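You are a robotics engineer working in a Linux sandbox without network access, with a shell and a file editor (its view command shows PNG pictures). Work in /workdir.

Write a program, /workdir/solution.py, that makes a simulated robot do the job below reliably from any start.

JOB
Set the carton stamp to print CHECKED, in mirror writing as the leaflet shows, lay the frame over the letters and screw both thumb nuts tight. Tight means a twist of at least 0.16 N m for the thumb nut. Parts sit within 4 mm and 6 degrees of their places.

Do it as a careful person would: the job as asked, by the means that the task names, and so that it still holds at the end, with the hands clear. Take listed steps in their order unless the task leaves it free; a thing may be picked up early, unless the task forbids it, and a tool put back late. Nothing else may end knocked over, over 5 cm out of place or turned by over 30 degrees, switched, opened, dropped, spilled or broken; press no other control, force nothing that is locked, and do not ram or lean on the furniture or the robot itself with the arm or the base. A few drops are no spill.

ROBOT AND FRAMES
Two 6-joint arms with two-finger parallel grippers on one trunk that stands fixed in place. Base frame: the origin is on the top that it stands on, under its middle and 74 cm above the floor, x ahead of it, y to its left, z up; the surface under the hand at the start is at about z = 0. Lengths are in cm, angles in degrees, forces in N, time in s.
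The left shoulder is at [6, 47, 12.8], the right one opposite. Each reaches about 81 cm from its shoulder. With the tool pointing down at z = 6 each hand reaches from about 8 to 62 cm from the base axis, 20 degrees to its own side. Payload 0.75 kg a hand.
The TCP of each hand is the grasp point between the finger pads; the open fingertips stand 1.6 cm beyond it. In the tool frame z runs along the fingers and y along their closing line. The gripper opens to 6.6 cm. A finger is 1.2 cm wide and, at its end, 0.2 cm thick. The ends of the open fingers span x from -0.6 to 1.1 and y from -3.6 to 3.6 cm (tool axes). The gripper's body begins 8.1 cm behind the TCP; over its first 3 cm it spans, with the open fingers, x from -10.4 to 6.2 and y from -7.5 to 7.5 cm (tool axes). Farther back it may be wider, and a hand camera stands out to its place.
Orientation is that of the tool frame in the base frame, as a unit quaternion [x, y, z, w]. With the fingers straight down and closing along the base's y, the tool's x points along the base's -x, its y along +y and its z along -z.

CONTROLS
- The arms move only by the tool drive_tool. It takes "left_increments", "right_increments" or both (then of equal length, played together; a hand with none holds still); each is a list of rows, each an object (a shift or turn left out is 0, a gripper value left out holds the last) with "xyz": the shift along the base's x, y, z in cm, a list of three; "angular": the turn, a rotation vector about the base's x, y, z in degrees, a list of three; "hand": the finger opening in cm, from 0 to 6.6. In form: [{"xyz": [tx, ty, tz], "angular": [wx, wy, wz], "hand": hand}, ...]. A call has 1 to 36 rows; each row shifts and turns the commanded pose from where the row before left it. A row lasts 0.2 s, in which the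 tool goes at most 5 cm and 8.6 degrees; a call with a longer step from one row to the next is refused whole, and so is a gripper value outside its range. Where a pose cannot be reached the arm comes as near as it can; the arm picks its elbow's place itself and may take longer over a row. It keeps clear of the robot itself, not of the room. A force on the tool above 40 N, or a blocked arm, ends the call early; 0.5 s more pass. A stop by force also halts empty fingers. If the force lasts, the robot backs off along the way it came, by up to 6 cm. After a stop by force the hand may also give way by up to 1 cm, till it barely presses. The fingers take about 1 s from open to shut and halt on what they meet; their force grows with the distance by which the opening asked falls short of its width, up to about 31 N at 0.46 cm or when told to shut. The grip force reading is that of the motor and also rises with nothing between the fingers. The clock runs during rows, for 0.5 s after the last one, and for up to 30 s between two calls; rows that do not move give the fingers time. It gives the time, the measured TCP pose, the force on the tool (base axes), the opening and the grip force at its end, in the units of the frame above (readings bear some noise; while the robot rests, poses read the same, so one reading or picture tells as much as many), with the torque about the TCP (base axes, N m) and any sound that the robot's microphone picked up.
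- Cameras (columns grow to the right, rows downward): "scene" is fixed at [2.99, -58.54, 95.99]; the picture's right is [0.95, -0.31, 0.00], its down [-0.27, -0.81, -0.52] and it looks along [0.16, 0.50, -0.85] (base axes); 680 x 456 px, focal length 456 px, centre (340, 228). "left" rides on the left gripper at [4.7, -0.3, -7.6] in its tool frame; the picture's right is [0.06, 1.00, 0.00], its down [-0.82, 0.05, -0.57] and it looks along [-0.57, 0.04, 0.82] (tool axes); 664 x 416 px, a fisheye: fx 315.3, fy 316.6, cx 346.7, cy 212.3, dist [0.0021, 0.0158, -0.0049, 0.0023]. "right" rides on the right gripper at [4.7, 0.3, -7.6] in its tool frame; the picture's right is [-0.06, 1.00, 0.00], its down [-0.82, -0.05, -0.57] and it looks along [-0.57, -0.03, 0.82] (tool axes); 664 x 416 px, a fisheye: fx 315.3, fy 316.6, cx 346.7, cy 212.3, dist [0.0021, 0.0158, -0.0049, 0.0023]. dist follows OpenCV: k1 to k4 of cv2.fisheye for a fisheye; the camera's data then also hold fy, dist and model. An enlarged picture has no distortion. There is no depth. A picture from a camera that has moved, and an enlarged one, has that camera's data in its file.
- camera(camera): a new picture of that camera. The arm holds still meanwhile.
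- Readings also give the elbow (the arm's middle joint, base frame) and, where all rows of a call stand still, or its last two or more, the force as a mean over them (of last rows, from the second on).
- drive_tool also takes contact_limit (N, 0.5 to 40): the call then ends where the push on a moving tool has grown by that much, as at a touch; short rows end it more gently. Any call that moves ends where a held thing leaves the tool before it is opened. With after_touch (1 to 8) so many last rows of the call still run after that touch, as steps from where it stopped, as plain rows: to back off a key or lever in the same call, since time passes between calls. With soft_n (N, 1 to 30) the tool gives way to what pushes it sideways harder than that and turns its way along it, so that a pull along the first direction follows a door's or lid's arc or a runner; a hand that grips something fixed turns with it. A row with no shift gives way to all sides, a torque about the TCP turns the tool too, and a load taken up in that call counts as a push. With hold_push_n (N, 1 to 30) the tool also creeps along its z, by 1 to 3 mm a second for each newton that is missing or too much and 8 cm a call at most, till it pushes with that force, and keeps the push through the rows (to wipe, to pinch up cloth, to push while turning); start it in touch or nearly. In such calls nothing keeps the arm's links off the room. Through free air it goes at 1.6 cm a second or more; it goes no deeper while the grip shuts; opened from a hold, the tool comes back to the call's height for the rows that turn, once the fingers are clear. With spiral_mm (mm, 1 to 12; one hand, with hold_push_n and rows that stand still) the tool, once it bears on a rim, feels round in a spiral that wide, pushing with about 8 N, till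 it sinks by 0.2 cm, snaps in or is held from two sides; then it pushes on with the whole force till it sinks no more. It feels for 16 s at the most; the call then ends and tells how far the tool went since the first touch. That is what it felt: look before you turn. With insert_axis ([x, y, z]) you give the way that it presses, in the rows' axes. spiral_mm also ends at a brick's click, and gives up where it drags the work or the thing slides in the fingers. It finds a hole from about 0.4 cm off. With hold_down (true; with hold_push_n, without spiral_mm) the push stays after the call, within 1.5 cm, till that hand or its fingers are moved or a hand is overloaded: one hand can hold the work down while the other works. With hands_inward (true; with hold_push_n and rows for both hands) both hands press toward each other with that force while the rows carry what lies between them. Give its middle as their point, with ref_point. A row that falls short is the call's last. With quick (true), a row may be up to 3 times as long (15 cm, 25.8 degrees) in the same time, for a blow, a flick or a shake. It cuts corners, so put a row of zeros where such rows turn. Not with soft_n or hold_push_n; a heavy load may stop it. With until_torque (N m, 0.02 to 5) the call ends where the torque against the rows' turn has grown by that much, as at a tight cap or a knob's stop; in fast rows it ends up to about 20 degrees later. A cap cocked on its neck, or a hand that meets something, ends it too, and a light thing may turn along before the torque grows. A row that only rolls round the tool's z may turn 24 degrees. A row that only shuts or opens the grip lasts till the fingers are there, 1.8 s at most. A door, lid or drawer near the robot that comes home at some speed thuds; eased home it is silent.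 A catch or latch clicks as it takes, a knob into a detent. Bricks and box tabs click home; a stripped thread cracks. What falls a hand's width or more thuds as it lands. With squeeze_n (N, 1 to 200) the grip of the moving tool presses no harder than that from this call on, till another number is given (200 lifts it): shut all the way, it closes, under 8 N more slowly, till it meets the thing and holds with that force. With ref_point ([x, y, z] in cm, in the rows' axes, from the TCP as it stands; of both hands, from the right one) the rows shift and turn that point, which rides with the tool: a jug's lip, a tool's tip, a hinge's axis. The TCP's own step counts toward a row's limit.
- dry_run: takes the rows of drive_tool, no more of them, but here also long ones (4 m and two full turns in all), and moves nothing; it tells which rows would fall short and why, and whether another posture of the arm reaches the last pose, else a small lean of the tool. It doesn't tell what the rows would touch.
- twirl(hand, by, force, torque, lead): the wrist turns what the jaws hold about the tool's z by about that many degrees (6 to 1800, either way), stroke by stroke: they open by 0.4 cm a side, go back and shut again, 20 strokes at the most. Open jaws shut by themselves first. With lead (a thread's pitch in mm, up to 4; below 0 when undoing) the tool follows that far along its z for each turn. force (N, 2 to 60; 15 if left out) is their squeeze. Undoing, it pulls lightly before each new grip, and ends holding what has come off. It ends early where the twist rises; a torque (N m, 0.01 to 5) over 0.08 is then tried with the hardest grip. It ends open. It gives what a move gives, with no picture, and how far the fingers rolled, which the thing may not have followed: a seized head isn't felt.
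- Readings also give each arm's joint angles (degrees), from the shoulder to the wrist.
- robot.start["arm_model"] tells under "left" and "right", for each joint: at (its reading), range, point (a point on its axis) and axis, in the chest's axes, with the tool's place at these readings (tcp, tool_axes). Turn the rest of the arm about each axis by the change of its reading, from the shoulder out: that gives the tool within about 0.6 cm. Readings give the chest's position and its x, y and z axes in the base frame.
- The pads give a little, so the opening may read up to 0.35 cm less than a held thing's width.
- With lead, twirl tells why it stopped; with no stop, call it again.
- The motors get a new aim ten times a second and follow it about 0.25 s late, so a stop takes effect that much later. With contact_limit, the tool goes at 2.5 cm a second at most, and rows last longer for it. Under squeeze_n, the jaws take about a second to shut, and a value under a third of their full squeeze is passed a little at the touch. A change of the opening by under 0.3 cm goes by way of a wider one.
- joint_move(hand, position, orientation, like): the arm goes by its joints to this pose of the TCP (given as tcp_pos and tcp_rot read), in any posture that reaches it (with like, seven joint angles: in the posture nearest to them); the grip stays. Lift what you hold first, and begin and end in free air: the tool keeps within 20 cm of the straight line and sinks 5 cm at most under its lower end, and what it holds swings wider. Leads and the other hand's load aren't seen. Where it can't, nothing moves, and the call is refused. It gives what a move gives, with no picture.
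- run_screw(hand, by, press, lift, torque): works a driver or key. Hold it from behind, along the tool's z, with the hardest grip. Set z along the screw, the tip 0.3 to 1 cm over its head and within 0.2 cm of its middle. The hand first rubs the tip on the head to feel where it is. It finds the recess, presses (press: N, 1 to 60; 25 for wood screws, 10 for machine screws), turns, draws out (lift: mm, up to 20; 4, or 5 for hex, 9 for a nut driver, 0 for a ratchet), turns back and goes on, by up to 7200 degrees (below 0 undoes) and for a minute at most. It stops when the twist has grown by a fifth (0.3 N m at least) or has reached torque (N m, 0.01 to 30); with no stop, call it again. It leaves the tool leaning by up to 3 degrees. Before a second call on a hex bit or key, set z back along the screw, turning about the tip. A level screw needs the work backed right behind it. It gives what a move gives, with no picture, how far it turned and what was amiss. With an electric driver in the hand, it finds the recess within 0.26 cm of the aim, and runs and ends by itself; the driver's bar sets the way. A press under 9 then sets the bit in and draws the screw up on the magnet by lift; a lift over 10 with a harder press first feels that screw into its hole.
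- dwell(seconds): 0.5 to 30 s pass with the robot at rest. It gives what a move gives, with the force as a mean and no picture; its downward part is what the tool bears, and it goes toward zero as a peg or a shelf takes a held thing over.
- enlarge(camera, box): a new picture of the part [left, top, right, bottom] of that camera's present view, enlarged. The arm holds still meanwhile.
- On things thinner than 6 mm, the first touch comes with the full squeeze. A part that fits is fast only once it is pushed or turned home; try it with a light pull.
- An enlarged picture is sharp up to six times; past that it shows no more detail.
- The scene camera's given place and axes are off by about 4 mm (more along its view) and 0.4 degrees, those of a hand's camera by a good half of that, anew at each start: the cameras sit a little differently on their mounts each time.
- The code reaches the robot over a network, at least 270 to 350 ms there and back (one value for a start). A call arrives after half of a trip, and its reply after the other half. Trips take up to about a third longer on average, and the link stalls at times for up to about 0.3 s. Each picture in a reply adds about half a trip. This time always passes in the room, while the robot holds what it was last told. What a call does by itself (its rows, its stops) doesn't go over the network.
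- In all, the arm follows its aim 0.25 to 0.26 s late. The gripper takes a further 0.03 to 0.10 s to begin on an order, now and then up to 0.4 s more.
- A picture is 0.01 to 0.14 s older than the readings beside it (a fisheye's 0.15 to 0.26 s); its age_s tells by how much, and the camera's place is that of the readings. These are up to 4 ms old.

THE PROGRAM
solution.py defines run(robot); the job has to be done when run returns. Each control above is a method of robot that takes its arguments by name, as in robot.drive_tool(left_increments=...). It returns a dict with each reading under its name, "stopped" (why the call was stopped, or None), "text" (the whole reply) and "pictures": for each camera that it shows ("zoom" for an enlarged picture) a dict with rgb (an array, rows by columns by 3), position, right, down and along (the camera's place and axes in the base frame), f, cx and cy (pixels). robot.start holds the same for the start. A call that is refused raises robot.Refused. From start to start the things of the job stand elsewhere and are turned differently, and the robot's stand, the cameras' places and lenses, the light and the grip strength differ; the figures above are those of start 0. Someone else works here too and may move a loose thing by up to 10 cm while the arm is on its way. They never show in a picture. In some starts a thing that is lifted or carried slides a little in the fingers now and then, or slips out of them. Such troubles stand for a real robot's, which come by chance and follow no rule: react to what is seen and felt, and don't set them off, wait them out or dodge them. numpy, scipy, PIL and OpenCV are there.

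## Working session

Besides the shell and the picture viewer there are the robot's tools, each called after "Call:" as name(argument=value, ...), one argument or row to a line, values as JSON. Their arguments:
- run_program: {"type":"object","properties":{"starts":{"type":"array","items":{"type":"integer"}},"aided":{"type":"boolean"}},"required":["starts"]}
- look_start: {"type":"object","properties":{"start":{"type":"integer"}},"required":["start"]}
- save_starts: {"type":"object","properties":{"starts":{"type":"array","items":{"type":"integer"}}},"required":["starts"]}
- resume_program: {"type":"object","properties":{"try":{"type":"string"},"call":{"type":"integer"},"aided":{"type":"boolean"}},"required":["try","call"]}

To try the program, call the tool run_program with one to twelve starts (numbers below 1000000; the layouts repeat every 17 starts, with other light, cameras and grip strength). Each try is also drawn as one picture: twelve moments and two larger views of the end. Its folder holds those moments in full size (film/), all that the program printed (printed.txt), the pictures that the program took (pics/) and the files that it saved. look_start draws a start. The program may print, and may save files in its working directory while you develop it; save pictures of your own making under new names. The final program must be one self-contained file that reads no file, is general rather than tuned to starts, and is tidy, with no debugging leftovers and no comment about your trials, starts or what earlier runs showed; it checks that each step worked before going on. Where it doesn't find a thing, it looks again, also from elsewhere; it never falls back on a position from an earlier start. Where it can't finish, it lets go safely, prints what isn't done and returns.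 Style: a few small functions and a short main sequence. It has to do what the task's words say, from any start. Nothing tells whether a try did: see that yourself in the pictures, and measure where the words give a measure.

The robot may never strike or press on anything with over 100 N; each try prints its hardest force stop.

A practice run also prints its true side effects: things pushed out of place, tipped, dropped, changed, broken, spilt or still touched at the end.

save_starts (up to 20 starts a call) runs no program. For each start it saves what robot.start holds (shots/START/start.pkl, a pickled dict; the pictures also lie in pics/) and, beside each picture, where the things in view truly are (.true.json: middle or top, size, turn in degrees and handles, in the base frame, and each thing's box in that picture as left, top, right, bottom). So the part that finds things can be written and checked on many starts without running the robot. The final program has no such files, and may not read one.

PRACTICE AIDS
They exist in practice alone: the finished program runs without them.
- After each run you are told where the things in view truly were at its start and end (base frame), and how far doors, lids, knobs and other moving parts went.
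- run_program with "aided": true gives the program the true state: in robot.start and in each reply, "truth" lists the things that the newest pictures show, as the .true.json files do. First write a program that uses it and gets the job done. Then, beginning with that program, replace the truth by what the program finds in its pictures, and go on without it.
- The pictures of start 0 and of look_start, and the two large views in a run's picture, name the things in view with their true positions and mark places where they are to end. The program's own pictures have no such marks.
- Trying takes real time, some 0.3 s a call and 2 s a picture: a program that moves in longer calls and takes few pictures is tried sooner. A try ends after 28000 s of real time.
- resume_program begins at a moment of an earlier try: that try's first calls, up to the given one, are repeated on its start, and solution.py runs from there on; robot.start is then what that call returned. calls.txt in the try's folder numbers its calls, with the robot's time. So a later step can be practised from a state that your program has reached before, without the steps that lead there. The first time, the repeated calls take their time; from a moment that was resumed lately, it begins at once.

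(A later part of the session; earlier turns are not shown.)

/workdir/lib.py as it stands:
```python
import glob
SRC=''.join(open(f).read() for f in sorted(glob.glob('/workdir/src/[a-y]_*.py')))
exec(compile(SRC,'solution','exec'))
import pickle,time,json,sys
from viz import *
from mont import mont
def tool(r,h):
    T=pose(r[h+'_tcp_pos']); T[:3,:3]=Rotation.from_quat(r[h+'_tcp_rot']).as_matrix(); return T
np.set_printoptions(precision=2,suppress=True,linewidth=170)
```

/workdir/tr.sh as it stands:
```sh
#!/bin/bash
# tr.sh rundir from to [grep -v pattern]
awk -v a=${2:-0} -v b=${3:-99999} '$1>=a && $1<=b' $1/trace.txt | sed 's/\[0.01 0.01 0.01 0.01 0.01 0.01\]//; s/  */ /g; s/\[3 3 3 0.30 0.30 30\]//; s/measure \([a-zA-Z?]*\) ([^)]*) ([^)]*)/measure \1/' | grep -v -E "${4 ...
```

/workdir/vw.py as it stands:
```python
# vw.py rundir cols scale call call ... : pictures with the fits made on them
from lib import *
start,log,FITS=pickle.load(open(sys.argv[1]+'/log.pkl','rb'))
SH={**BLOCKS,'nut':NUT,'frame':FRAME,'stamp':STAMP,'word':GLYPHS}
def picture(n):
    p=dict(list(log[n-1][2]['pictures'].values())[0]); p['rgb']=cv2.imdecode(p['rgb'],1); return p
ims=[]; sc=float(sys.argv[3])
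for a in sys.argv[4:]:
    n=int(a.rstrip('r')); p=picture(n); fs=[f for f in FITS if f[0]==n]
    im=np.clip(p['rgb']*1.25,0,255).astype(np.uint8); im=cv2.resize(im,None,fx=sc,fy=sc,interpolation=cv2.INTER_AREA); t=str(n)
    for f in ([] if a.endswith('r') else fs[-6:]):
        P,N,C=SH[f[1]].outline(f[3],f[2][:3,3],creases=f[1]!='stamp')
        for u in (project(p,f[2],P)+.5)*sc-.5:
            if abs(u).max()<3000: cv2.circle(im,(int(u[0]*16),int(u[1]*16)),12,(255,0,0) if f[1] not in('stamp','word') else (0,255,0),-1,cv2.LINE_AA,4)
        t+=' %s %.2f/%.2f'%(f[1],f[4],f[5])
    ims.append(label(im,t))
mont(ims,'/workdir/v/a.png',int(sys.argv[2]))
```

Call:
run_program(
  starts=[6,10,2,9,14,16],
)

```text
start 6: the program ran to its end; ended at 1883 s after 910 calls; force stops 0; side effects: none; picture: runs/012_start6/film.png
truly, at the start (base frame, cm): letter d block middle [17.5, 2.6, 1.3], turned -86.0 degrees; letter e block middle [44.9, -6.1, 1.3], turned -93.0 degrees; letter k block middle [30.6, 28.2, 1.7], turned -77.0 degrees; letter c block middle [49.0, 9.2, 1.3], turned -53.0 degrees; letter e block middle [39.1, -6.2, 1.3], turned -49.0 degrees; letter h block middle [22.2, 22.8, 1.3], turned 118.0 degrees; letter c block middle [41.3, -16.5, 1.3], turned -25.0 degrees; type frame middle [39.4, -46.7, 1.6], turned -127.0 degrees; thumb nut middle [20.7, -18.5, 0.6], turned 72.0 degrees; thumb nut middle [39.4, -23.4, 0.6], turned -89.0 degrees; carton stamp middle [30.0, -15.0, 5.8], turned -90.0 degrees; letter a block middle [35.3, 10.2, 1.7], turned -91.0 degrees; type tray middle [31.8, 18.0, 0.5], turned -89.0 degrees; stamp leaflet middle [61.3, -16.8, 13.3], turned -95.0 degrees; frame rest middle [39.4, -46.7, 0.7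], turned -127.0 degrees
truly, at the end (base frame, cm): letter d block middle [30.0, -9.4, 9.8], turned -90.0 degrees; letter e block middle [30.0, -11.2, 9.8], turned -90.0 degrees; letter k block middle [30.0, -13.0, 9.8], turned -90.0 degrees; letter c block middle [30.0, -20.3, 9.8], turned -90.0 degrees; letter e block middle [30.0, -16.5, 9.8], turned -90.0 degrees; letter h block middle [30.0, -18.4, 9.8], turned 90.0 degrees; letter c block middle [30.0, -14.8, 9.8], turned -90.0 degrees; type frame middle [30.1, -14.9, 9.3], turned 90.0 degrees; thumb nut middle [31.2, -5.1, 10.7], turned 50.0 degrees; thumb nut middle [30.0, -24.9, 10.1], turned 162.0 degrees; frame rest middle [39.4, -46.7, 0.7], turned -127.0 degrees; carton stamp middle [30.0, -15.0, 5.8], turned -90.0 degrees; type tray middle [32.1, 18.3, 0.5], turned -89.0 degrees; letter a block middle [35.4, 10.5, 1.7], turned -91.0 degrees
At the K: the K has turned too far in the fingers.
At the nut: the nut has slipped out of the fingers.
At the nut: the nut does not sit in its place.
At the nut: the nut is not where it was seen.
At the nut: the nut is not where it was seen.
At the nut: the nut is not where it was seen.
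At the nut: the nut is not where it was seen.
At the nut: the nut is not where it was seen.
At the nut: the nut is not where it was seen.
At the nut: the nut is not where it was seen.
Not done: nut
calls 910 pics 257 sim 1883 real 2253 cpu 288 troubles 10

start 10: the program ran to its end; ended at 1775 s after 775 calls; force stops 0; side effects: none; picture: runs/012_start10/film.png
truly, at the start (base frame, cm): letter d block middle [15.1, 21.1, 1.3], turned 79.0 degrees; letter e block middle [38.5, -10.6, 1.3], turned -116.0 degrees; letter k block middle [30.9, 36.6, 1.3], turned 144.0 degrees; letter c block middle [47.4, 21.3, 1.3], turned 5.0 degrees; letter e block middle [20.8, 16.5, 1.3], turned -19.0 degrees; letter h block middle [40.0, 3.5, 1.3], turned 29.0 degrees; letter c block middle [17.9, -5.3, 1.3], turned 48.0 degrees; type frame middle [26.6, -39.8, 1.6], turned -94.0 degrees; thumb nut middle [15.0, -11.7, 0.6], turned 25.0 degrees; thumb nut middle [22.2, -20.6, 0.6], turned 88.0 degrees; frame rest middle [26.6, -39.8, 0.7], turned -94.0 degrees; type tray middle [33.0, 19.5, 0.5], turned -90.0 degrees; letter a block middle [36.3, 11.7, 1.7], turned -92.0 degrees; carton stamp middle [30.0, -10.0, 5.8], turned -90.0 degrees
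truly, at the end (base frame, cm): letter d block middle [29.9, -4.7, 9.8], turned -90.0 degrees; letter e block middle [29.9, -11.8, 9.8], turned -90.0 degrees; letter k block middle [29.9, -8.3, 9.8], turned -90.0 degrees; letter c block middle [30.0, -15.6, 9.8], turned -90.0 degrees; letter e block middle [30.0, -6.5, 9.8], turned -90.0 degrees; letter h block middle [29.9, -13.7, 9.8], turned 90.0 degrees; letter c block middle [30.0, -10.1, 9.8], turned -90.0 degrees; type frame middle [30.0, -10.0, 9.3], turned -90.0 degrees; thumb nut middle [30.0, -19.9, 10.1], turned -85.0 degrees; thumb nut middle [30.0, 0.0, 10.1], turned 4.0 degrees; frame rest middle [26.6, -39.8, 0.7], turned -94.0 degrees; type tray middle [33.0, 19.5, 0.5], turned -90.0 degrees; carton stamp middle [30.0, -10.0, 5.8], turned -90.0 degrees; letter a block middle [36.3, 11.7, 1.7], turned -92.0 degrees
At the E: the E is not where it was seen.
At the C: the C has turned too far in the fingers.
Done.
calls 775 pics 149 sim 1775 real 1991 cpu 100 troubles 2

start 2: the program ran to its end; ended at 468 s after 362 calls; force stops 0; side effects: none; picture: runs/012_start2/film.png
truly, at the start (base frame, cm): letter d block middle [11.4, 27.9, 1.3], turned -92.0 degrees; letter e block middle [36.8, 24.8, 1.7], turned 25.0 degrees; letter k block middle [40.6, -0.3, 1.3], turned 70.0 degrees; letter c block middle [45.5, 27.6, 1.3], turned 174.0 degrees; letter e block middle [15.7, -2.1, 1.3], turned -72.0 degrees; letter h block middle [22.5, 16.8, 1.3], turned 12.0 degrees; letter c block middle [37.1, 16.1, 1.7], turned 95.0 degrees; type frame middle [40.9, -39.4, 1.6], turned -72.0 degrees; thumb nut middle [10.9, -18.3, 0.6], turned 169.0 degrees; thumb nut middle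 [38.6, -5.7, 0.6], turned -78.0 degrees; carton stamp middle [30.0, -10.0, 5.8], turned -90.0 degrees; type tray middle [33.6, 19.1, 0.5], turned -91.0 degrees; letter a block middle [36.8, 11.2, 1.7], turned -93.0 degrees; stamp leaflet middle [62.5, -8.3, 13.3], turned -99.0 degrees; frame rest middle [40.9, -39.4, 0.7], turned -72.0 degrees
truly, at the end (base frame, cm): letter d block middle [30.1, -4.4, 9.8], turned -90.0 degrees; letter e block middle [36.8, 24.8, 1.7], turned 25.0 degrees; letter k block middle [40.6, -0.3, 1.3], turned 70.0 degrees; letter c block middle [45.5, 27.6, 1.3], turned 174.0 degrees; letter e block middle [15.7, -2.1, 1.3], turned -72.0 degrees; letter h block middle [22.5, 16.8, 1.3], turned 12.0 degrees; letter c block middle [37.1, 16.1, 1.7], turned 95.0 degrees; type frame middle [40.9, -39.4, 1.6], turned -72.0 degrees; thumb nut middle [10.9, -18.3, 0.6], turned 169.0 degrees; thumb nut middle [38.6, -5.7, 0.6], turned -78.0 degrees; frame rest middle [40.9, -39.4, 0.7], turned -72.0 degrees; type tray middle [33.6, 19.1, 0.5], turned -91.0 degrees; carton stamp middle [30.0, -10.0, 5.8], turned -90.0 degrees; letter a block middle [36.8, 11.2, 1.7], turned -93.0 degrees
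At the D: the D does not sit in its place.
At the D: the D does not sit in its place.
At the D: the D does not sit in its place.
At the D: the D does not sit in its place.
At the D: the D does not sit in its place.
At the D: the D does not sit in its place.
At the D: the D does not sit in its place.
At the D: the D does not sit in its place.
Not done: D, E, K, C, E, H, C, frame, nut, nut
calls 362 pics 93 sim 467 real 644 cpu 51 troubles 8

start 9: the program ran to its end; ended at 816 s after 511 calls; force stops 7, the hardest at 56 N; side effects: none; picture: runs/012_start9/film.png
truly, at the start (base frame, cm): letter d block middle [47.5, 14.4, 1.3], turned -114.0 degrees; letter e block middle [17.3, -16.4, 1.3], turned -91.0 degrees; letter k block middle [31.7, 15.4, 1.7], turned 84.0 degrees; letter c block middle [44.5, -2.1, 1.3], turned 162.0 degrees; letter e block middle [20.0, 6.2, 1.3], turned 17.0 degrees; letter h block middle [32.9, 35.4, 1.3], turned -149.0 degrees; letter c block middle [9.9, 30.6, 1.3], turned -148.0 degrees; type frame middle [42.2, -31.4, 1.6], turned -103.0 degrees; thumb nut middle [22.8, -37.8, 0.6], turned 6.0 degrees; thumb nut middle [21.4, -27.9, 0.6], turned -44.0 degrees; carton stamp middle [30.0, -10.0, 5.8], turned -90.0 degrees; type tray middle [32.6, 18.7, 0.5], turned -90.0 degrees; letter a block middle [36.0, 10.9, 1.7], turned -92.0 degrees; frame rest middle [42.2, -31.4, 0.7], turned -103.0 degrees; stamp leaflet middle [62.4, -16.5, 13.3], turned -83.0 degrees
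truly, at the end (base frame, cm): letter d block middle [30.0, -4.4, 9.8], turned -90.0 degrees; letter e block middle [17.3, -16.4, 1.3], turned -91.0 degrees; letter k block middle [30.0, -8.0, 9.8], turned -90.0 degrees; letter c block middle [14.1, 5.4, 1.3], turned 1.0 degrees; letter e block middle [30.0, -6.2, 9.8], turned -90.0 degrees; letter h block middle [32.9, 35.4, 1.3], turned -149.0 degrees; letter c block middle [30.0, -9.8, 9.8], turned -90.0 degrees; type frame middle [42.2, -31.4, 1.6], turned -103.0 degrees; thumb nut middle [22.8, -37.8, 0.6], turned 6.0 degrees; thumb nut middle [21.4, -27.9, 0.6], turned -44.0 degrees; frame rest middle [42.2, -31.4, 0.7], turned -103.0 degrees; type tray middle [32.6, 18.7, 0.5], turned -90.0 degrees; carton stamp middle [30.0, -10.0, 5.8], turned -90.0 degrees; letter a block middle [36.0, 10.9, 1.7], turned -92.0 degrees
At the D: the C is not where it was seen.
At the C: the C does not sit in its place.
At the C: the right arm was stopped: stopped in row 1 (right hand): the force on the tool passed its limit at 56 N (the readings are from after the stop); the commanded pose is now the measured one.
At the C: the right arm was stopped: stopped in row 1 (right hand): the force on the tool passed its limit at 42 N (the readings are from after the stop); the commanded pose is now the measured one.
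At the C: the right arm was stopped: stopped in row 1 (right hand): the force on the tool passed its limit at 43 N (the readings are from after the stop); the commanded pose is now the measured one.
At the C: the right arm was stopped: stopped in row 1 (right hand): the force on the tool passed its limit at 40 N (the readings are from after the stop); the commanded pose is now the measured one.
At the C: the right arm was stopped: stopped in row 1 (right hand): the force on the tool passed its limit at 46 N (the readings are from after the stop); the commanded pose is now the measured one.
At the C: the right arm was stopped: stopped in row 1 (right hand): the force on the tool passed its limit at 47 N (the readings are from after the stop); the commanded pose is now the measured one.
At the C: the right arm was stopped: stopped in row 1 (right hand): the force on the tool passed its limit at 42 N (the readings are from after the stop); the commanded pose is now the measured one.
Not done: C, E, H, C, frame, nut, nut
calls 511 pics 89 sim 816 real 965 cpu 71 troubles 9

start 14: the program ran to its end; ended at 1452 s after 655 calls; force stops 0; side effects: none; picture: runs/012_start14/film.png
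truly, at the start (base frame, cm): letter d block middle [55.4, 23.0, 1.3], turned -150.0 degrees; letter e block middle [19.1, -0.4, 1.3], turned -82.0 degrees; letter k block middle [39.4, -7.0, 1.3], turned 33.0 degrees; letter c block middle [51.7, 10.2, 1.3], turned -49.0 degrees; letter e block middle [15.4, 35.1, 1.3], turned 147.0 degrees; letter h block middle [33.2, 24.4, 1.7], turned -79.0 degrees; letter c block middle [36.6, 6.8, 1.3], turned -118.0 degrees; type frame middle [35.2, -37.6, 1.6], turned -63.0 degrees; thumb nut middle [11.9, -19.2, 0.6], turned 113.0 degrees; thumb nut middle [19.6, -40.0, 0.6], turned -147.0 degrees; carton stamp middle [30.0, -10.0, 5.8], turned -90.0 degrees; letter a block middle [35.6, 16.4, 1.7], turned -94.0 degrees; type tray middle [32.6, 24.3, 0.5], turned -92.0 degrees; stamp leaflet middle [58.0, -22.9, 13.3], turned -85.0 degrees; frame rest middle [35.2, -37.6, 0.7], turned -63.0 degrees
truly, at the end (base frame, cm): letter d block middle [30.0, -4.5, 9.8], turned -90.0 degrees; letter e block middle [30.0, -6.6, 9.8], turned -88.0 degrees; letter k block middle [39.4, -7.0, 1.3], turned 33.0 degrees; letter c block middle [51.7, 10.2, 1.3], turned -49.0 degrees; letter e block middle [15.4, 35.1, 1.3], turned 147.0 degrees; letter h block middle [33.2, 24.4, 1.7], turned -79.0 degrees; letter c block middle [36.6, 6.8, 1.3], turned -118.0 degrees; type frame middle [35.2, -37.6, 1.6], turned -63.0 degrees; thumb nut middle [11.9, -19.2, 0.6], turned 113.0 degrees; thumb nut middle [19.6, -40.0, 0.6], turned -147.0 degrees; frame rest middle [35.2, -37.6, 0.7], turned -63.0 degrees; type tray middle [32.6, 24.3, 0.5], turned -92.0 degrees; letter a block middle [35.6, 16.4, 1.7], turned -94.0 degrees; carton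 stamp middle [30.0, -9.9, 5.8], turned -90.0 degrees; stamp leaflet middle [58.0, -22.9, 13.3], turned -85.0 degrees
At the K: no K is to be seen within reach.
At the K: no K is to be seen within reach.
At the K: no K is to be seen within reach.
At the K: no K is to be seen within reach.
At the K: no K is to be seen within reach.
At the K: no K is to be seen within reach.
At the K: no K is to be seen within reach.
At the K: no K is to be seen within reach.
Not done: K, C, E, H, C, frame, nut, nut
calls 655 pics 243 sim 1452 real 1726 cpu 427 troubles 8

start 16: the program ran to its end; ended at 840 s after 504 calls; force stops 1, the hardest at 48 N; side effects: none; picture: runs/012_start16/film.png
truly, at the start (base frame, cm): letter d block middle [31.8, -3.5, 1.3], turned 91.0 degrees; letter e block middle [22.2, 23.5, 1.7], turned -24.0 degrees; letter k block middle [35.7, 27.6, 1.3], turned 70.0 degrees; letter c block middle [27.0, 29.2, 1.7], turned 0.0 degrees; letter e block middle [31.4, 1.5, 1.3], turned -59.0 degrees; letter h block middle [33.7, 7.7, 1.3], turned 158.0 degrees; letter c block middle [6.8, 14.2, 1.3], turned 139.0 degrees; type frame middle [25.7, -40.3, 1.6], turned -121.0 degrees; thumb nut middle [32.9, -23.8, 0.6], turned 64.0 degrees; thumb nut middle [14.0, -26.5, 0.6], turned 81.0 degrees; carton stamp middle [20.0, -10.0, 5.8], turned -90.0 degrees; letter a block middle [26.3, 11.7, 1.7], turned -92.0 degrees; type tray middle [23.0, 19.5, 0.5], turned -90.0 degrees; stamp leaflet middle [51.6, -9.7, 13.3], turned -76.0 degrees; frame rest middle [25.7, -40.3, 0.7], turned -121.0 degrees
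truly, at the end (base frame, cm): letter d block middle [20.0, -4.5, 9.8], turned -90.0 degrees; letter e block middle [20.0, -6.3, 9.8], turned -90.0 degrees; letter k block middle [20.0, -8.1, 9.8], turned -90.0 degrees; letter c block middle [20.0, -15.5, 9.8], turned -90.0 degrees; letter e block middle [20.0, -11.6, 9.8], turned -90.0 degrees; letter h block middle [20.0, -13.5, 9.8], turned -90.0 degrees; letter c block middle [20.0, -9.9, 9.8], turned -90.0 degrees; type frame middle [20.0, -9.9, 9.3], turned -90.0 degrees; thumb nut middle [7.6, -5.3, 0.6], turned -52.0 degrees; thumb nut middle [14.0, -26.8, 0.6], turned 77.0 degrees; frame rest middle [25.7, -40.3, 0.7], turned -121.0 degrees; type tray middle [23.0, 19.5, 0.5], turned -90.0 degrees; carton stamp middle [20.0, -10.0, 5.8], turned -90.0 degrees; letter a block middle [26.3, 11.7, 1.7], turned -92.0 degrees
At the nut: the nut has turned too far in the fingers.
At the nut: the right arm was stopped: stopped in row 1 (right hand): the force on the tool passed its limit at 48 N (the readings are from after the stop); the commanded pose is now the measured one.
At the nut: there is no room to set the nut down.
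At the nut: there is no room to set the nut down.
At the nut: there is no room to set the nut down.
At the nut: there is no room to set the nut down.
At the nut: there is no room to set the nut down.
At the nut: there is no room to set the nut down.
Not done: nut, nut
calls 504 pics 119 sim 839 real 1073 cpu 102 troubles 3
```

```bash
cd /workdir; ./tr.sh runs/012_start2 20 130 'recognise|move' 220 | tail -50
```

```text
 71 122.4 measure D  0.25 = (29.47 -4.26 9.79 y-90.0 t0.0) #71 sh0.91 e [-0.28 -0.39 -0.04 -1.29 0.42 -2.58]
 71 122.4 inspect right D(29.56 -5.00 9.85 y-90.4 t5.2) = None #71
 71 122.4 < approach = Pick(3.87 right hand(-0.28 0.00 1.25 y-0.0 t180.0) True) 
 71 122.4 > pick D(29.47 -4.26 9.79 y-90.0 t0.0) Pick(3.87 right hand(-0.28 0.00 1.25 y-0.0 t180.0) True)
 75 126.5 measure D  0.25 = (29.50 -4.19 9.80 y-89.9 t0.0) #75 sh0.93 e [-0.25 -0.35 -0.04 -1.37 0.42 -2.51]
 75 126.5 inspect right D(29.47 -4.26 9.79 y-90.0 t0.0) = None #75
 80 133.0 close right = None w 2.69
 82 134.6 measure_held right = None #82 sh0.80 grip [ 0.38 0.02 1.27 0.5 -0.48 -0.07]
 82 134.6 < pick = None 
 84 136.3 measure_held right = None #84 sh0.78 grip [ 0.38 0.02 1.28 0.4 -0.38 -0.1 ]
 84 136.3 measure stamp 0.30 = (29.56 -10.35 9.10 y-90.2 t0.0) #84 sh0.74 e [-0.22 -0.38 -0.01 -1.37 0.42 -2.46]
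 84 136.3 observe right = (-5.24 -0.04 4.26 y-0.1 t0.7) [-5.24 -0.04 4.26 -0.49 -0.53 -0.09]
 92 144.5 measure_held right = None #92 sh0.81 grip [ 0.38 0.02 1.28 0.34 -0.39 -0.1 ]
 92 144.5 measure stamp 0.30 = (29.57 -10.35 9.10 y-90.2 t0.0) #92 sh0.69 e [-0.21 -0.35 -0.01 -1.36 0.36 -2.48]
 92 144.5 observe right = (-5.21 0.04 1.59 y-0.1 t0.1) [-5.21 0.04 1.59 -0.11 0.06 -0.08]
 97 149.5 measure_held right = None #97 sh0.81 grip [ 0.38 0.02 1.27 0.39 -0.4 -0.08]
 97 149.5 measure stamp 0.30 = (29.58 -10.35 9.10 y-90.1 t0.0) #97 sh0.70 e [-0.22 -0.35 -0.02 -1.36 0.35 -2.49]
 97 149.5 observe right = (-5.09 0.04 1.66 y-0.1 t0.4) [-5.09 0.04 1.66 -0.05 0.36 -0.09]
 99 151.4 measure_held right = None #99 sh0.81 grip [ 0.38 0.02 1.27 0.44 -0.41 -0.06]
 99 151.4 measure stamp 0.30 = (29.58 -10.35 9.10 y-90.1 t0.0) #99 sh0.69 e [-0.22 -0.35 -0.03 -1.35 0.36 -2.49]
 99 151.4 observe right = (-4.95 0.11 1.79 y-0.1 t0.3) [-4.95 0.11 1.79 0.25 0.12 -0.06]
 100 155.4 press right 4 12 = None tool (29.60 -4.99 11.10 y-90.2 t179.2) F [1.8, 1.5, 6.6] | 
 101 155.4 measure_held right = None #101 sh0.82 grip [ 0.37 0.02 1.29 0.1 -0.52 -0.2 ]
 101 155.4 measure stamp 0.30 = (29.58 -10.35 9.10 y-90.1 t0.0) #101 sh0.77 e [-0.22 -0.34 -0.03 -1.35 0.32 -2.49]
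 101 155.4 observe right = (-5.13 0.03 0.72 y0.1 t1.2) [-5.13 0.03 0.72 0.5 1.12 0.11]
 102 159.8 press right 3 14 [ 0. 1. -0.] = None tool (29.63 -3.80 11.06 y-90.1 t179.6) F [-2.0, -4.4, 7.8] | 
 103 159.8 measure_held right = None #103 sh0.83 grip [ 0.37 0.02 1.29 0.02 -0.49 -0.15]
 103 159.8 measure stamp 0.30 = (29.58 -10.35 9.10 y-90.1 t0.0) #103 sh0.70 e [-0.22 -0.34 -0.03 -1.36 0.32 -2.5 ]
 103 159.8 observe right = (-6.27 0.04 0.71 y0.2 t0.3) [-6.27 0.04 0.71 0.15 0.29 0.17]
 106 163.4 measure stamp 0.30 = (29.59 -10.35 9.10 y-90.1 t0.0) #106 sh0.95 e [-0.21 -0.37 -0.04 -1.41 0.31 -2.53]
 106 163.4 ! check the D does not sit in its place
 106 163.4 ! set_letter the D does not sit in its place
 106 163.4 > recover (-5.56 0.00 0.75 y0.0 t0.0)
 108 166.7 < recover = None 
 108 166.7 > set_letter D (-5.56 0.00 0.75 y0.0 t0.0)
 108 166.7 > find D (-5.56 0.00 0.75 y0.0 t0.0)
 108 166.7 < find = D(29.63 -4.21 9.80 y-89.9 t0.2) 
 108 166.7 > approach D(29.63 -4.21 9.80 y-89.9 t0.2) (-5.56 0.00 0.75 y0.0 t0.0)
 111 169.2 measure D  0.25 = (29.63 -4.23 9.77 y-90.0 t0.0) #111 sh0.92 e [-0.23 -0.39 -0.04 -1.37 0.26 -2.56]
 111 169.2 inspect right D(29.63 -4.21 9.80 y-89.9 t0.2) = None #111
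 111 169.2 < approach = Pick(3.59 right hand(-0.28 0.00 1.25 y-0.0 t180.0) True) 
 111 169.2 > pick D(29.63 -4.23 9.77 y-90.0 t0.0) Pick(3.59 right hand(-0.28 0.00 1.25 y-0.0 t180.0) True)
 118 176.7 measure D  0.25 = (29.62 -4.14 9.78 y-89.9 t0.0) #118 sh0.90 e [-0.22 -0.36 -0.04 -1.39 0.18 -2.5 ]
 118 176.7 inspect right D(29.63 -4.23 9.77 y-90.0 t0.0) = None #118
 125 185.4 close right = None w 2.70
 127 186.8 measure_held right = None #127 sh0.80 grip [ 0.44 0.02 1.07 0.57 -0.22 -0.06]
 127 186.8 < pick = None 
 129 188.5 measure_held right = None #129 sh0.80 grip [ 0.44 0.02 1.07 0.66 -0.16 -0.06]
 129 188.5 measure stamp 0.30 = (29.59 -10.35 9.10 y-90.1 t0.0) #129 sh0.74 e [-0.22 -0.38 -0.04 -1.39 0.21 -2.52]
 129 188.5 observe right = (-5.20 0.13 4.99 y0.1 t0.4) [-5.2 0.13 4.99 0.4 0.19 0.07]
```

```bash
cd /workdir; ./tr.sh runs/012_start2 20 66 'recognise|move' 200 | head -40; python3 vw.py runs/012_start2 2 0.7 103 106
```

```text
 27 31.1 measure stamp 0.68 = (30.00 -8.99 9.10 y-87.9 t0.0) #3 sh0.98 e [ 0. 0.01 -0.01 -0.65 0.2 -0.06]
 27 31.1 measure stamp 1.05 = (29.89 -10.14 9.11 y-90.3 t0.0) #5 sh0.87 e [-0.19 -0.22 -0.13 -1.2 0.98 -3.07]
 27 31.1 measure stamp 1.05 = (29.90 -10.09 9.10 y-90.2 t0.0) #3 sh0.98 e [-0.05 -0.34 -0.11 -1.49 -0.08 -2.77]
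 27 31.1 measure stamp 1.05 = (29.86 -10.13 9.10 y-90.5 t0.0) #9 sh0.98 e [-0.22 -0.22 -0.11 -1.11 0.7 -2.86]
 27 31.1 measure stamp 1.05 = (29.79 -10.34 9.05 y-90.4 t0.0) #17 sh0.97 e [ 0.11 0.26 -0.09 2.89 1.16 1.25]
 27 31.1 measure stamp 1.05 = (29.78 -10.25 9.10 y-90.3 t0.0) #11 sh0.95 e [-0.04 -0.44 -0.14 -1.36 0.04 -2.55]
 27 31.1 measure stamp 1.05 = (29.63 -10.18 9.10 y-89.9 t0.0) #23 sh0.95 e [-0.1 0.24 -0.07 1.29 2.85 1.46]
 27 31.1 measure stamp 1.05 = (29.54 -10.24 9.11 y-90.1 t0.0) #13 sh0.93 e [ 0.14 -0.51 -0.14 -1.25 -0.44 -2.55]
 27 31.1 measure stamp 1.05 = (29.57 -10.23 9.10 y-90.2 t0.0) #25 sh0.91 e [ 0.01 0.25 -0.07 2.36 1.47 1.56]
 27 31.1 survey [[22 6 0] [37 9 0] [45 24 0] [30 24 0] [15 22 0] [1 22 0]] = True A(36.44 11.15 1.68 y-93.3 t1.1) C(36.77 16.14 1.59 y95.9 t0.7) ?(15.02 -2.12 1.53 y108.0 t102.1) C(45.19 27.43 1.18 y1
 27 31.1 > set_letter D (-5.56 0.00 0.75 y0.0 t0.0)
 27 31.1 > find D (-5.56 0.00 0.75 y0.0 t0.0)
 27 31.1 < find = D(10.99 27.45 1.13 y-90.9 t0.9) 
 27 31.1 > approach D(10.99 27.45 1.13 y-90.9 t0.9) (-5.56 0.00 0.75 y0.0 t0.0)
 31 67.8 measure D  0.25 = (11.20 27.01 1.49 y-92.2 t0.0) #31 sh0.91 e [0.05 0.1 0.02 2.98 1.86 1.38]
 31 67.8 inspect left D(10.99 27.45 1.13 y-90.9 t0.9) = None #31
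 31 67.8 < approach = Pick(1.42 left hand(0.06 0.00 1.28 y180.0 t170.0) True) 
 31 67.8 > pick D(11.20 27.01 1.49 y-92.2 t0.0) Pick(1.42 left hand(0.06 0.00 1.28 y180.0 t170.0) True)
 34 71.3 measure D  0.25 = (11.12 26.93 1.63 y-92.4 t0.0) #34 sh0.85 e [0.05 0.08 0.02 3.07 1.89 1.33]
 34 71.3 inspect left D(11.20 27.01 1.49 y-92.2 t0.0) = None #34
 41 79.9 close left = None w 2.69
 43 81.3 measure_held left = None #43 sh0.74 grip [ 0.14 0.01 1.31 -0.38 10.67 -0.24]
 43 81.3 < pick = None 
 48 88.9 measure_held left = None #48 sh0.86 grip [ 0.16 0. 1.28 -0.02 10.48 -0.17]
 48 88.9 measure stamp 0.30 = (29.61 -10.36 9.11 y-90.2 t0.0) #48 sh0.94 e [-0.08 0.53 -0.31 2.3 1.91 1.09]
 48 88.9 observe left = (-5.39 -0.06 3.92 y0.2 t1.2) [-5.39 -0.06 3.92 -0.18 -1.17 0.17]
 55 96.2 measure_held left = None #55 sh0.64 grip [ 0.16 0. 1.2 0.07 12.27 -0.15]
 55 96.2 measure stamp 0.30 = (29.62 -10.38 9.10 y-90.2 t0.0) #55 sh0.93 e [-0.09 0.56 -0.36 2.03 1.94 1.05]
 55 96.2 observe left = (-4.92 0.15 1.50 y-0.0 t1.4) [-4.92 0.15 1.5 -0.03 1.38 -0.04]
 58 99.0 measure_held left = None #58 sh0.61 grip [ 0.18 -0.01 1.15 0.46 12.15 0.02]
 58 99.0 measure stamp 0.30 = (29.61 -10.37 9.10 y-90.2 t0.0) #58 sh0.94 e [-0.08 0.57 -0.38 1.94 2. 1.08]
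 58 99.0 observe left = (-4.91 -0.02 1.76 y-0.0 t0.7) [-4.91 -0.02 1.76 -0.08 -0.71 -0.04]
 59 102.9 press left 4 12 = None tool (29.58 -5.41 11.13 y89.9 t166.5) F [2.5, -4.6, 3.6] | 
 60 102.9 measure_held left = None #60 sh0.65 grip [ 0.16 -0. 1.19 0.52 12.31 0.24]
 60 102.9 measure stamp 0.30 = (29.60 -10.37 9.10 y-90.2 t0.0) #60 sh0.93 e [-0.07 0.58 -0.39 1.85 2.16 1.07]
 60 102.9 observe left = (-4.80 0.03 0.79 y-0.1 t1.4) [-4.8 0.03 0.79 -0.01 -1.39 -0.15]
 61 107.2 press left 3 14 [ 0. 1. -0.] = None tool (29.47 -4.66 11.13 y89.6 t166.0) F [2.5, -8.2, 3.4] | 
 62 107.2 measure_held left = None #62 sh0.64 grip [ 0.18 0. 1.25 0.2 14.08 0.04]
 62 107.2 measure stamp 0.30 = (29.59 -10.37 9.10 y-90.2 t0.0) #62 sh0.91 e [-0.08 0.57 -0.39 1.8 2.19 1.09]
 62 107.2 observe left = (-5.53 -0.06 0.75 y-0.0 t0.4) [-5.53 -0.06 0.75 0.33 -0.18 -0.04]
```

View /workdir/v/a.png

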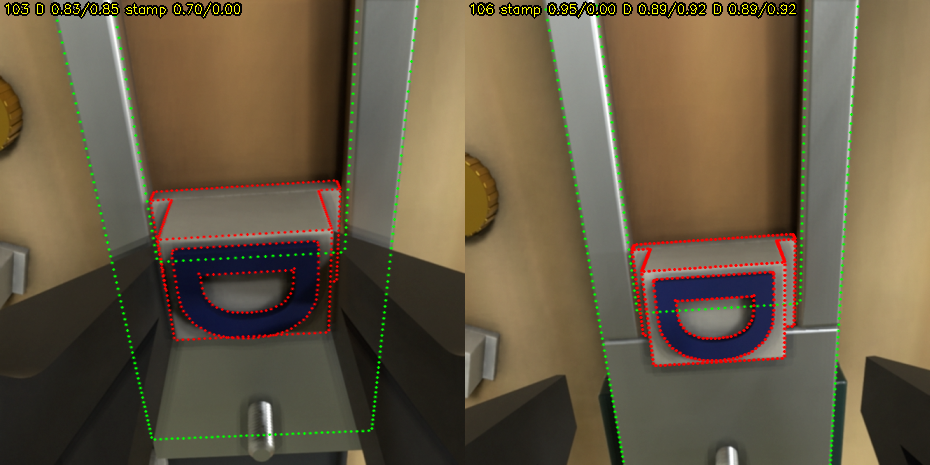

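```bash
cd /workdir; grep -E 'survey' runs/012_start14/trace.txt | cut -c1-700 | head -3; grep -E 'recognise' runs/012_start14/trace.txt | grep -E '\[(3[7-9]|4[01])\.[0-9]* +-[5-9]\.' | cut -c1-220 | head -12; ./tr.sh runs/012_start14 60 175 'recognise|move|measure' 200 | tail -32
```

```text
  27   31.1   survey  [[22 6 0] [37 9 0] [45 24 0] [30 24 0] [15 22 0] [1 22 0]] = True C(36.34 6.61 1.20 y-117.2 t0.7) A(35.25 16.18 1.54 y-94.0 t1.1) K(39.53 -6.97 1.23 y32.5 t0.7) E(18.84 -0.21 1.15 y-78.8 t1.3) H(32.98 24.12 1.58 y101.3 t1.2) E(15.30 34.84 1.18 y148.0 t1.6) D(54.98 22.49 1.15 y-150.9 t0.8) C(51.11 9.99 1.16 y-48.1 t0.7) frame(35.05 -37.30 1.21 y117.4 t0.7) nut(11.71 -19.11 0.48 y-1.0 t1.1) nut(19.65 -39.84 0.32 y-0.0 t0.4) stamp(29.77 -9.89 9.10 y-89.9 t0.0) leaflet(54.95 -23.30 13.25 y-85.0 t63.0)
 184  310.0   survey  [[8 6 60] [28 4 90] [40 14 120] [44 36 0] [27 38 0] [9 26 150]] = True C(36.34 6.61 1.20 y-117.2 t0.7) A(35.25 16.18 1.54 y-94.0 t1.1) H(32.98 24.12 1.58 y101.3 t1.2) E(15.30 34.84 1.18 y148.0 t1.6) C(51.11 9.99 1.16 y-48.1 t0.7) frame(35.05 -37.30 1.21 y117.4 t0.7) nut(11.71 -19.11 0.48 y-1.0 t1.1) nut(19.65 -39.84 0.32 y-0.0 t0.4) K(39.70 -7.11 1.19 y29.3 t1.8) ?(25.29 2.08 1.46 y138.4 t179.8) stamp(29.79 -10.00 9.10 y-90.0 t0.0) leaflet(54.95 -23.30 13.25 y-85.0 t63.0)
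 212  373.4   survey  [[22 6 0] [37 9 0] [45 24 0] [30 24 0] [15 22 0] [1 22 0]] = True C(36.34 6.61 1.20 y-117.2 t0.7) A(35.25 16.18 1.54 y-94.0 t1.1) H(32.98 24.12 1.58 y101.3 t1.2) E(15.30 34.84 1.18 y148.0 t1.6) C(51.11 9.99 1.16 y-48.1 t0.7) frame(35.05 -37.30 1.21 y117.4 t0.7) nut(11.71 -19.11 0.48 y-1.0 t1.1) nut(19.65 -39.84 0.32 y-0.0 t0.4) ?(25.29 2.08 1.46 y138.4 t179.8) K(39.19 -7.08 1.28 y29.3 t0.4) stamp(29.79 -10.00 9.10 y-90.0 t0.0) leaflet(54.95 -23.30 13.25 y-85.0 t63.0)
  27   31.1   recognise  [D E K C H A] [39.74 -6.87  0.  ] [[0 0 0]] 0.80 10 = K(39.53 -6.97 1.23 y32.5 t0.7) sh0.54 bl0.81 seen1.00 #5
 184  310.0   recognise  [D E K C H A] [39.78 -6.95  0.  ] [[0 0 0]] 0.80 10 = K(39.70 -7.11 1.19 y29.3 t1.8) sh0.60 bl0.69 seen1.00 #164
 184  310.0   recognise  [?] [39.78 -6.95  0.  ] [[0 90 0] [0 -90 0] [102 0 0] [-102 0 0] [180 0 0]] 0.90 15 = ?(39.88 -7.50 1.28 y-152.9 t178.0) sh0.58 bl0.00 seen1.00 #164
 212  373.4   recognise  [D E K C H A] [39.72 -7.1   0.  ] [[0 0 0]] 0.80 10 = None #190
 212  373.4   recognise  [?] [39.72 -7.1   0.  ] [[0 90 0] [0 -90 0] [102 0 0] [-102 0 0] [180 0 0]] 0.90 15 = None #190
 212  373.4   recognise  [D E K C H A] [39.71 -7.24  0.  ] [[0 0 0]] 0.80 10 = None #190
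 212  373.4   recognise  [?] [39.71 -7.24  0.  ] [[0 90 0] [0 -90 0] [102 0 0] [-102 0 0] [180 0 0]] 0.90 15 = None #190
 212  373.4   recognise  [D E K C H A] [39.41 -6.97  0.  ] [[0 0 0]] 0.80 10 = K(39.19 -7.08 1.28 y29.3 t0.4) sh0.67 bl0.71 seen1.00 #204
 247  459.9   recognise  [D E K C H A] [39.58 -6.53  0.  ] [[0 0 0]] 0.80 10 = None #225
 247  459.9   recognise  [?] [39.58 -6.53  0.  ] [[0 90 0] [0 -90 0] [102 0 0] [-102 0 0] [180 0 0]] 0.90 15 = None #225
 247  459.9   recognise  [D E K C H A] [39.76 -6.96  0.  ] [[0 0 0]] 0.80 10 = K(39.70 -7.12 1.20 y30.3 t1.4) sh0.56 bl0.69 seen1.00 #227
 247  459.9   recognise  [?] [39.76 -6.96  0.  ] [[0 90 0] [0 -90 0] [102 0 0] [-102 0 0] [180 0 0]] 0.90 15 = ?(39.83 -7.55 1.25 y-150.3 t178.1) sh0.57 bl0.00 seen1.00 #227
 88 151.7 > approach E(18.84 -0.21 1.15 y-78.8 t1.3) (-3.76 0.00 0.75 y0.0 t0.0)
 93 161.2 inspect right E(18.84 -0.21 1.15 y-78.8 t1.3) = None #93
 93 161.2 < approach = Pick(5.05 right hand(-0.00 -0.49 1.18 y90.0 t170.0) False) 
 93 161.2 > pick E(18.98 -0.72 1.25 y-82.0 t0.0) Pick(5.05 right hand(-0.00 -0.49 1.18 y90.0 t170.0) False)
 96 164.8 inspect right E(18.98 -0.72 1.25 y-82.0 t0.0) = None #96
 99 169.5 close right = None w 1.54
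 101 171.0 < pick = None 
 101 171.0 > set_down right (-3.76 0.00 0.75 y0.0 t0.0)
 106 185.6 press right 2 14 = None tool (13.94 -5.68 2.53 y-90.3 t159.9) F [-0.3, 0.7, 9.3] | 
 108 188.3 < set_down = None 
 108 188.3 > find E (-3.76 0.00 0.75 y0.0 t0.0)
 108 188.3 < find = E(13.91 -6.00 1.35 y180.0 t0.0) 
 108 188.3 > approach E(13.91 -6.00 1.35 y180.0 t0.0) (-3.76 0.00 0.75 y0.0 t0.0)
 114 198.1 inspect right E(13.91 -6.00 1.35 y180.0 t0.0) = None #114
 114 198.1 < approach = Pick(0.00 right hand(0.28 0.00 1.25 y180.0 t180.0) True) 
 114 198.1 > pick E(13.95 -6.04 1.28 y178.9 t0.1) Pick(0.00 right hand(0.28 0.00 1.25 y180.0 t180.0) True)
 121 205.7 inspect right E(13.95 -6.04 1.28 y178.9 t0.1) = None #121
 126 212.3 close right = None w 2.70
 128 213.8 < pick = None 
 132 226.0 observe right = (-3.27 0.24 4.15 y-0.3 t0.7) [-3.27 0.24 4.15 -0.1 0.69 -0.35]
 140 234.4 observe right = (-3.49 0.03 1.69 y-0.6 t7.8) [-3.49 0.03 1.69 -1.07 7.73 -0.51]
 145 239.8 observe right = (-3.30 0.11 1.61 y0.8 t3.0) [-3.3 0.11 1.61 0.47 3.01 0.77]
 148 242.6 observe right = (-3.33 0.03 1.73 y-0.6 t2.4) [-3.33 0.03 1.73 -1.65 1.69 -0.6 ]
 150 245.0 observe right = (-3.03 0.10 1.51 y-0.1 t4.5) [-3.03 0.1 1.51 0.92 -4.39 -0.09]
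 151 249.2 press right 4 12 = None tool (29.75 -6.64 11.40 y90.4 t166.1) F [-0.9, -1.3, 3.5] | 
 152 249.2 observe right = (-3.35 0.02 0.88 y1.0 t3.5) [-3.35 0.02 0.88 2.29 -2.65 1.02]
 153 253.9 press right 3 14 [ 0. 1. -0.] = None tool (29.75 -6.19 11.43 y90.0 t165.6) F [-2.5, -5.8, 2.2] | 
 154 253.9 observe right = (-3.88 0.04 0.90 y1.3 t3.1) [-3.88 0.04 0.9 2.09 -2.34 1.39]
 157 257.5 check right E(-3.88 0.04 0.90 y1.3 t3.1) (-3.76 0.00 0.75 y0.0 t0.0) [0.45 0.25 0.25 4 4 4] = None #157 sh0.66 miss [ 0.43 0.01 -0.03 -1.13 0.79 1.74]
 157 257.5 < set_letter = None 
 157 257.5 > set_letter K (-2.01 0.00 0.75 y0.0 t0.0)
 157 257.5 > find K (-2.01 0.00 0.75 y0.0 t0.0)
```

```bash
cd /workdir; ./tr.sh runs/012_start14 126 157 'recognise|move|observe' 200 | grep measure_held;  python3 vw.py runs/012_start14 3 0.6 128 132 140 145 152 157
```

```text
 128 213.8 measure_held right = None #128 sh0.37 grip [ 0.14 -0. 1.35 0.44 0.07 -0.24]
 132 226.0 measure_held right = None #132 sh0.58 grip [ 0.11 -0. 1.39 -0.08 1.12 -0.17]
 140 234.4 measure_held right = None #140 sh0.63 grip [ 0.33 -0.03 1.35 0.87 9.02 0.23]
 145 239.8 measure_held right = None #145 sh0.62 grip [ 0.33 -0.01 1.39 0.04 12.18 -0.18]
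 148 242.6 measure_held right = None #148 sh0.41 grip [ 0.44 -0.04 1.28 1.63 14.15 0.14]
 150 245.0 measure_held right = None #150 sh0.64 grip [ 0.25 -0.02 1.48 0.79 9.81 0.7 ]
 152 249.2 measure_held right = None #152 sh0.58 grip [ 0.31 0.01 1.4 -0.31 11.1 -0.08]
 154 253.9 measure_held right = None #154 sh0.66 grip [ 0.34 0. 1.38 -0.4 11.95 -0.72]
```

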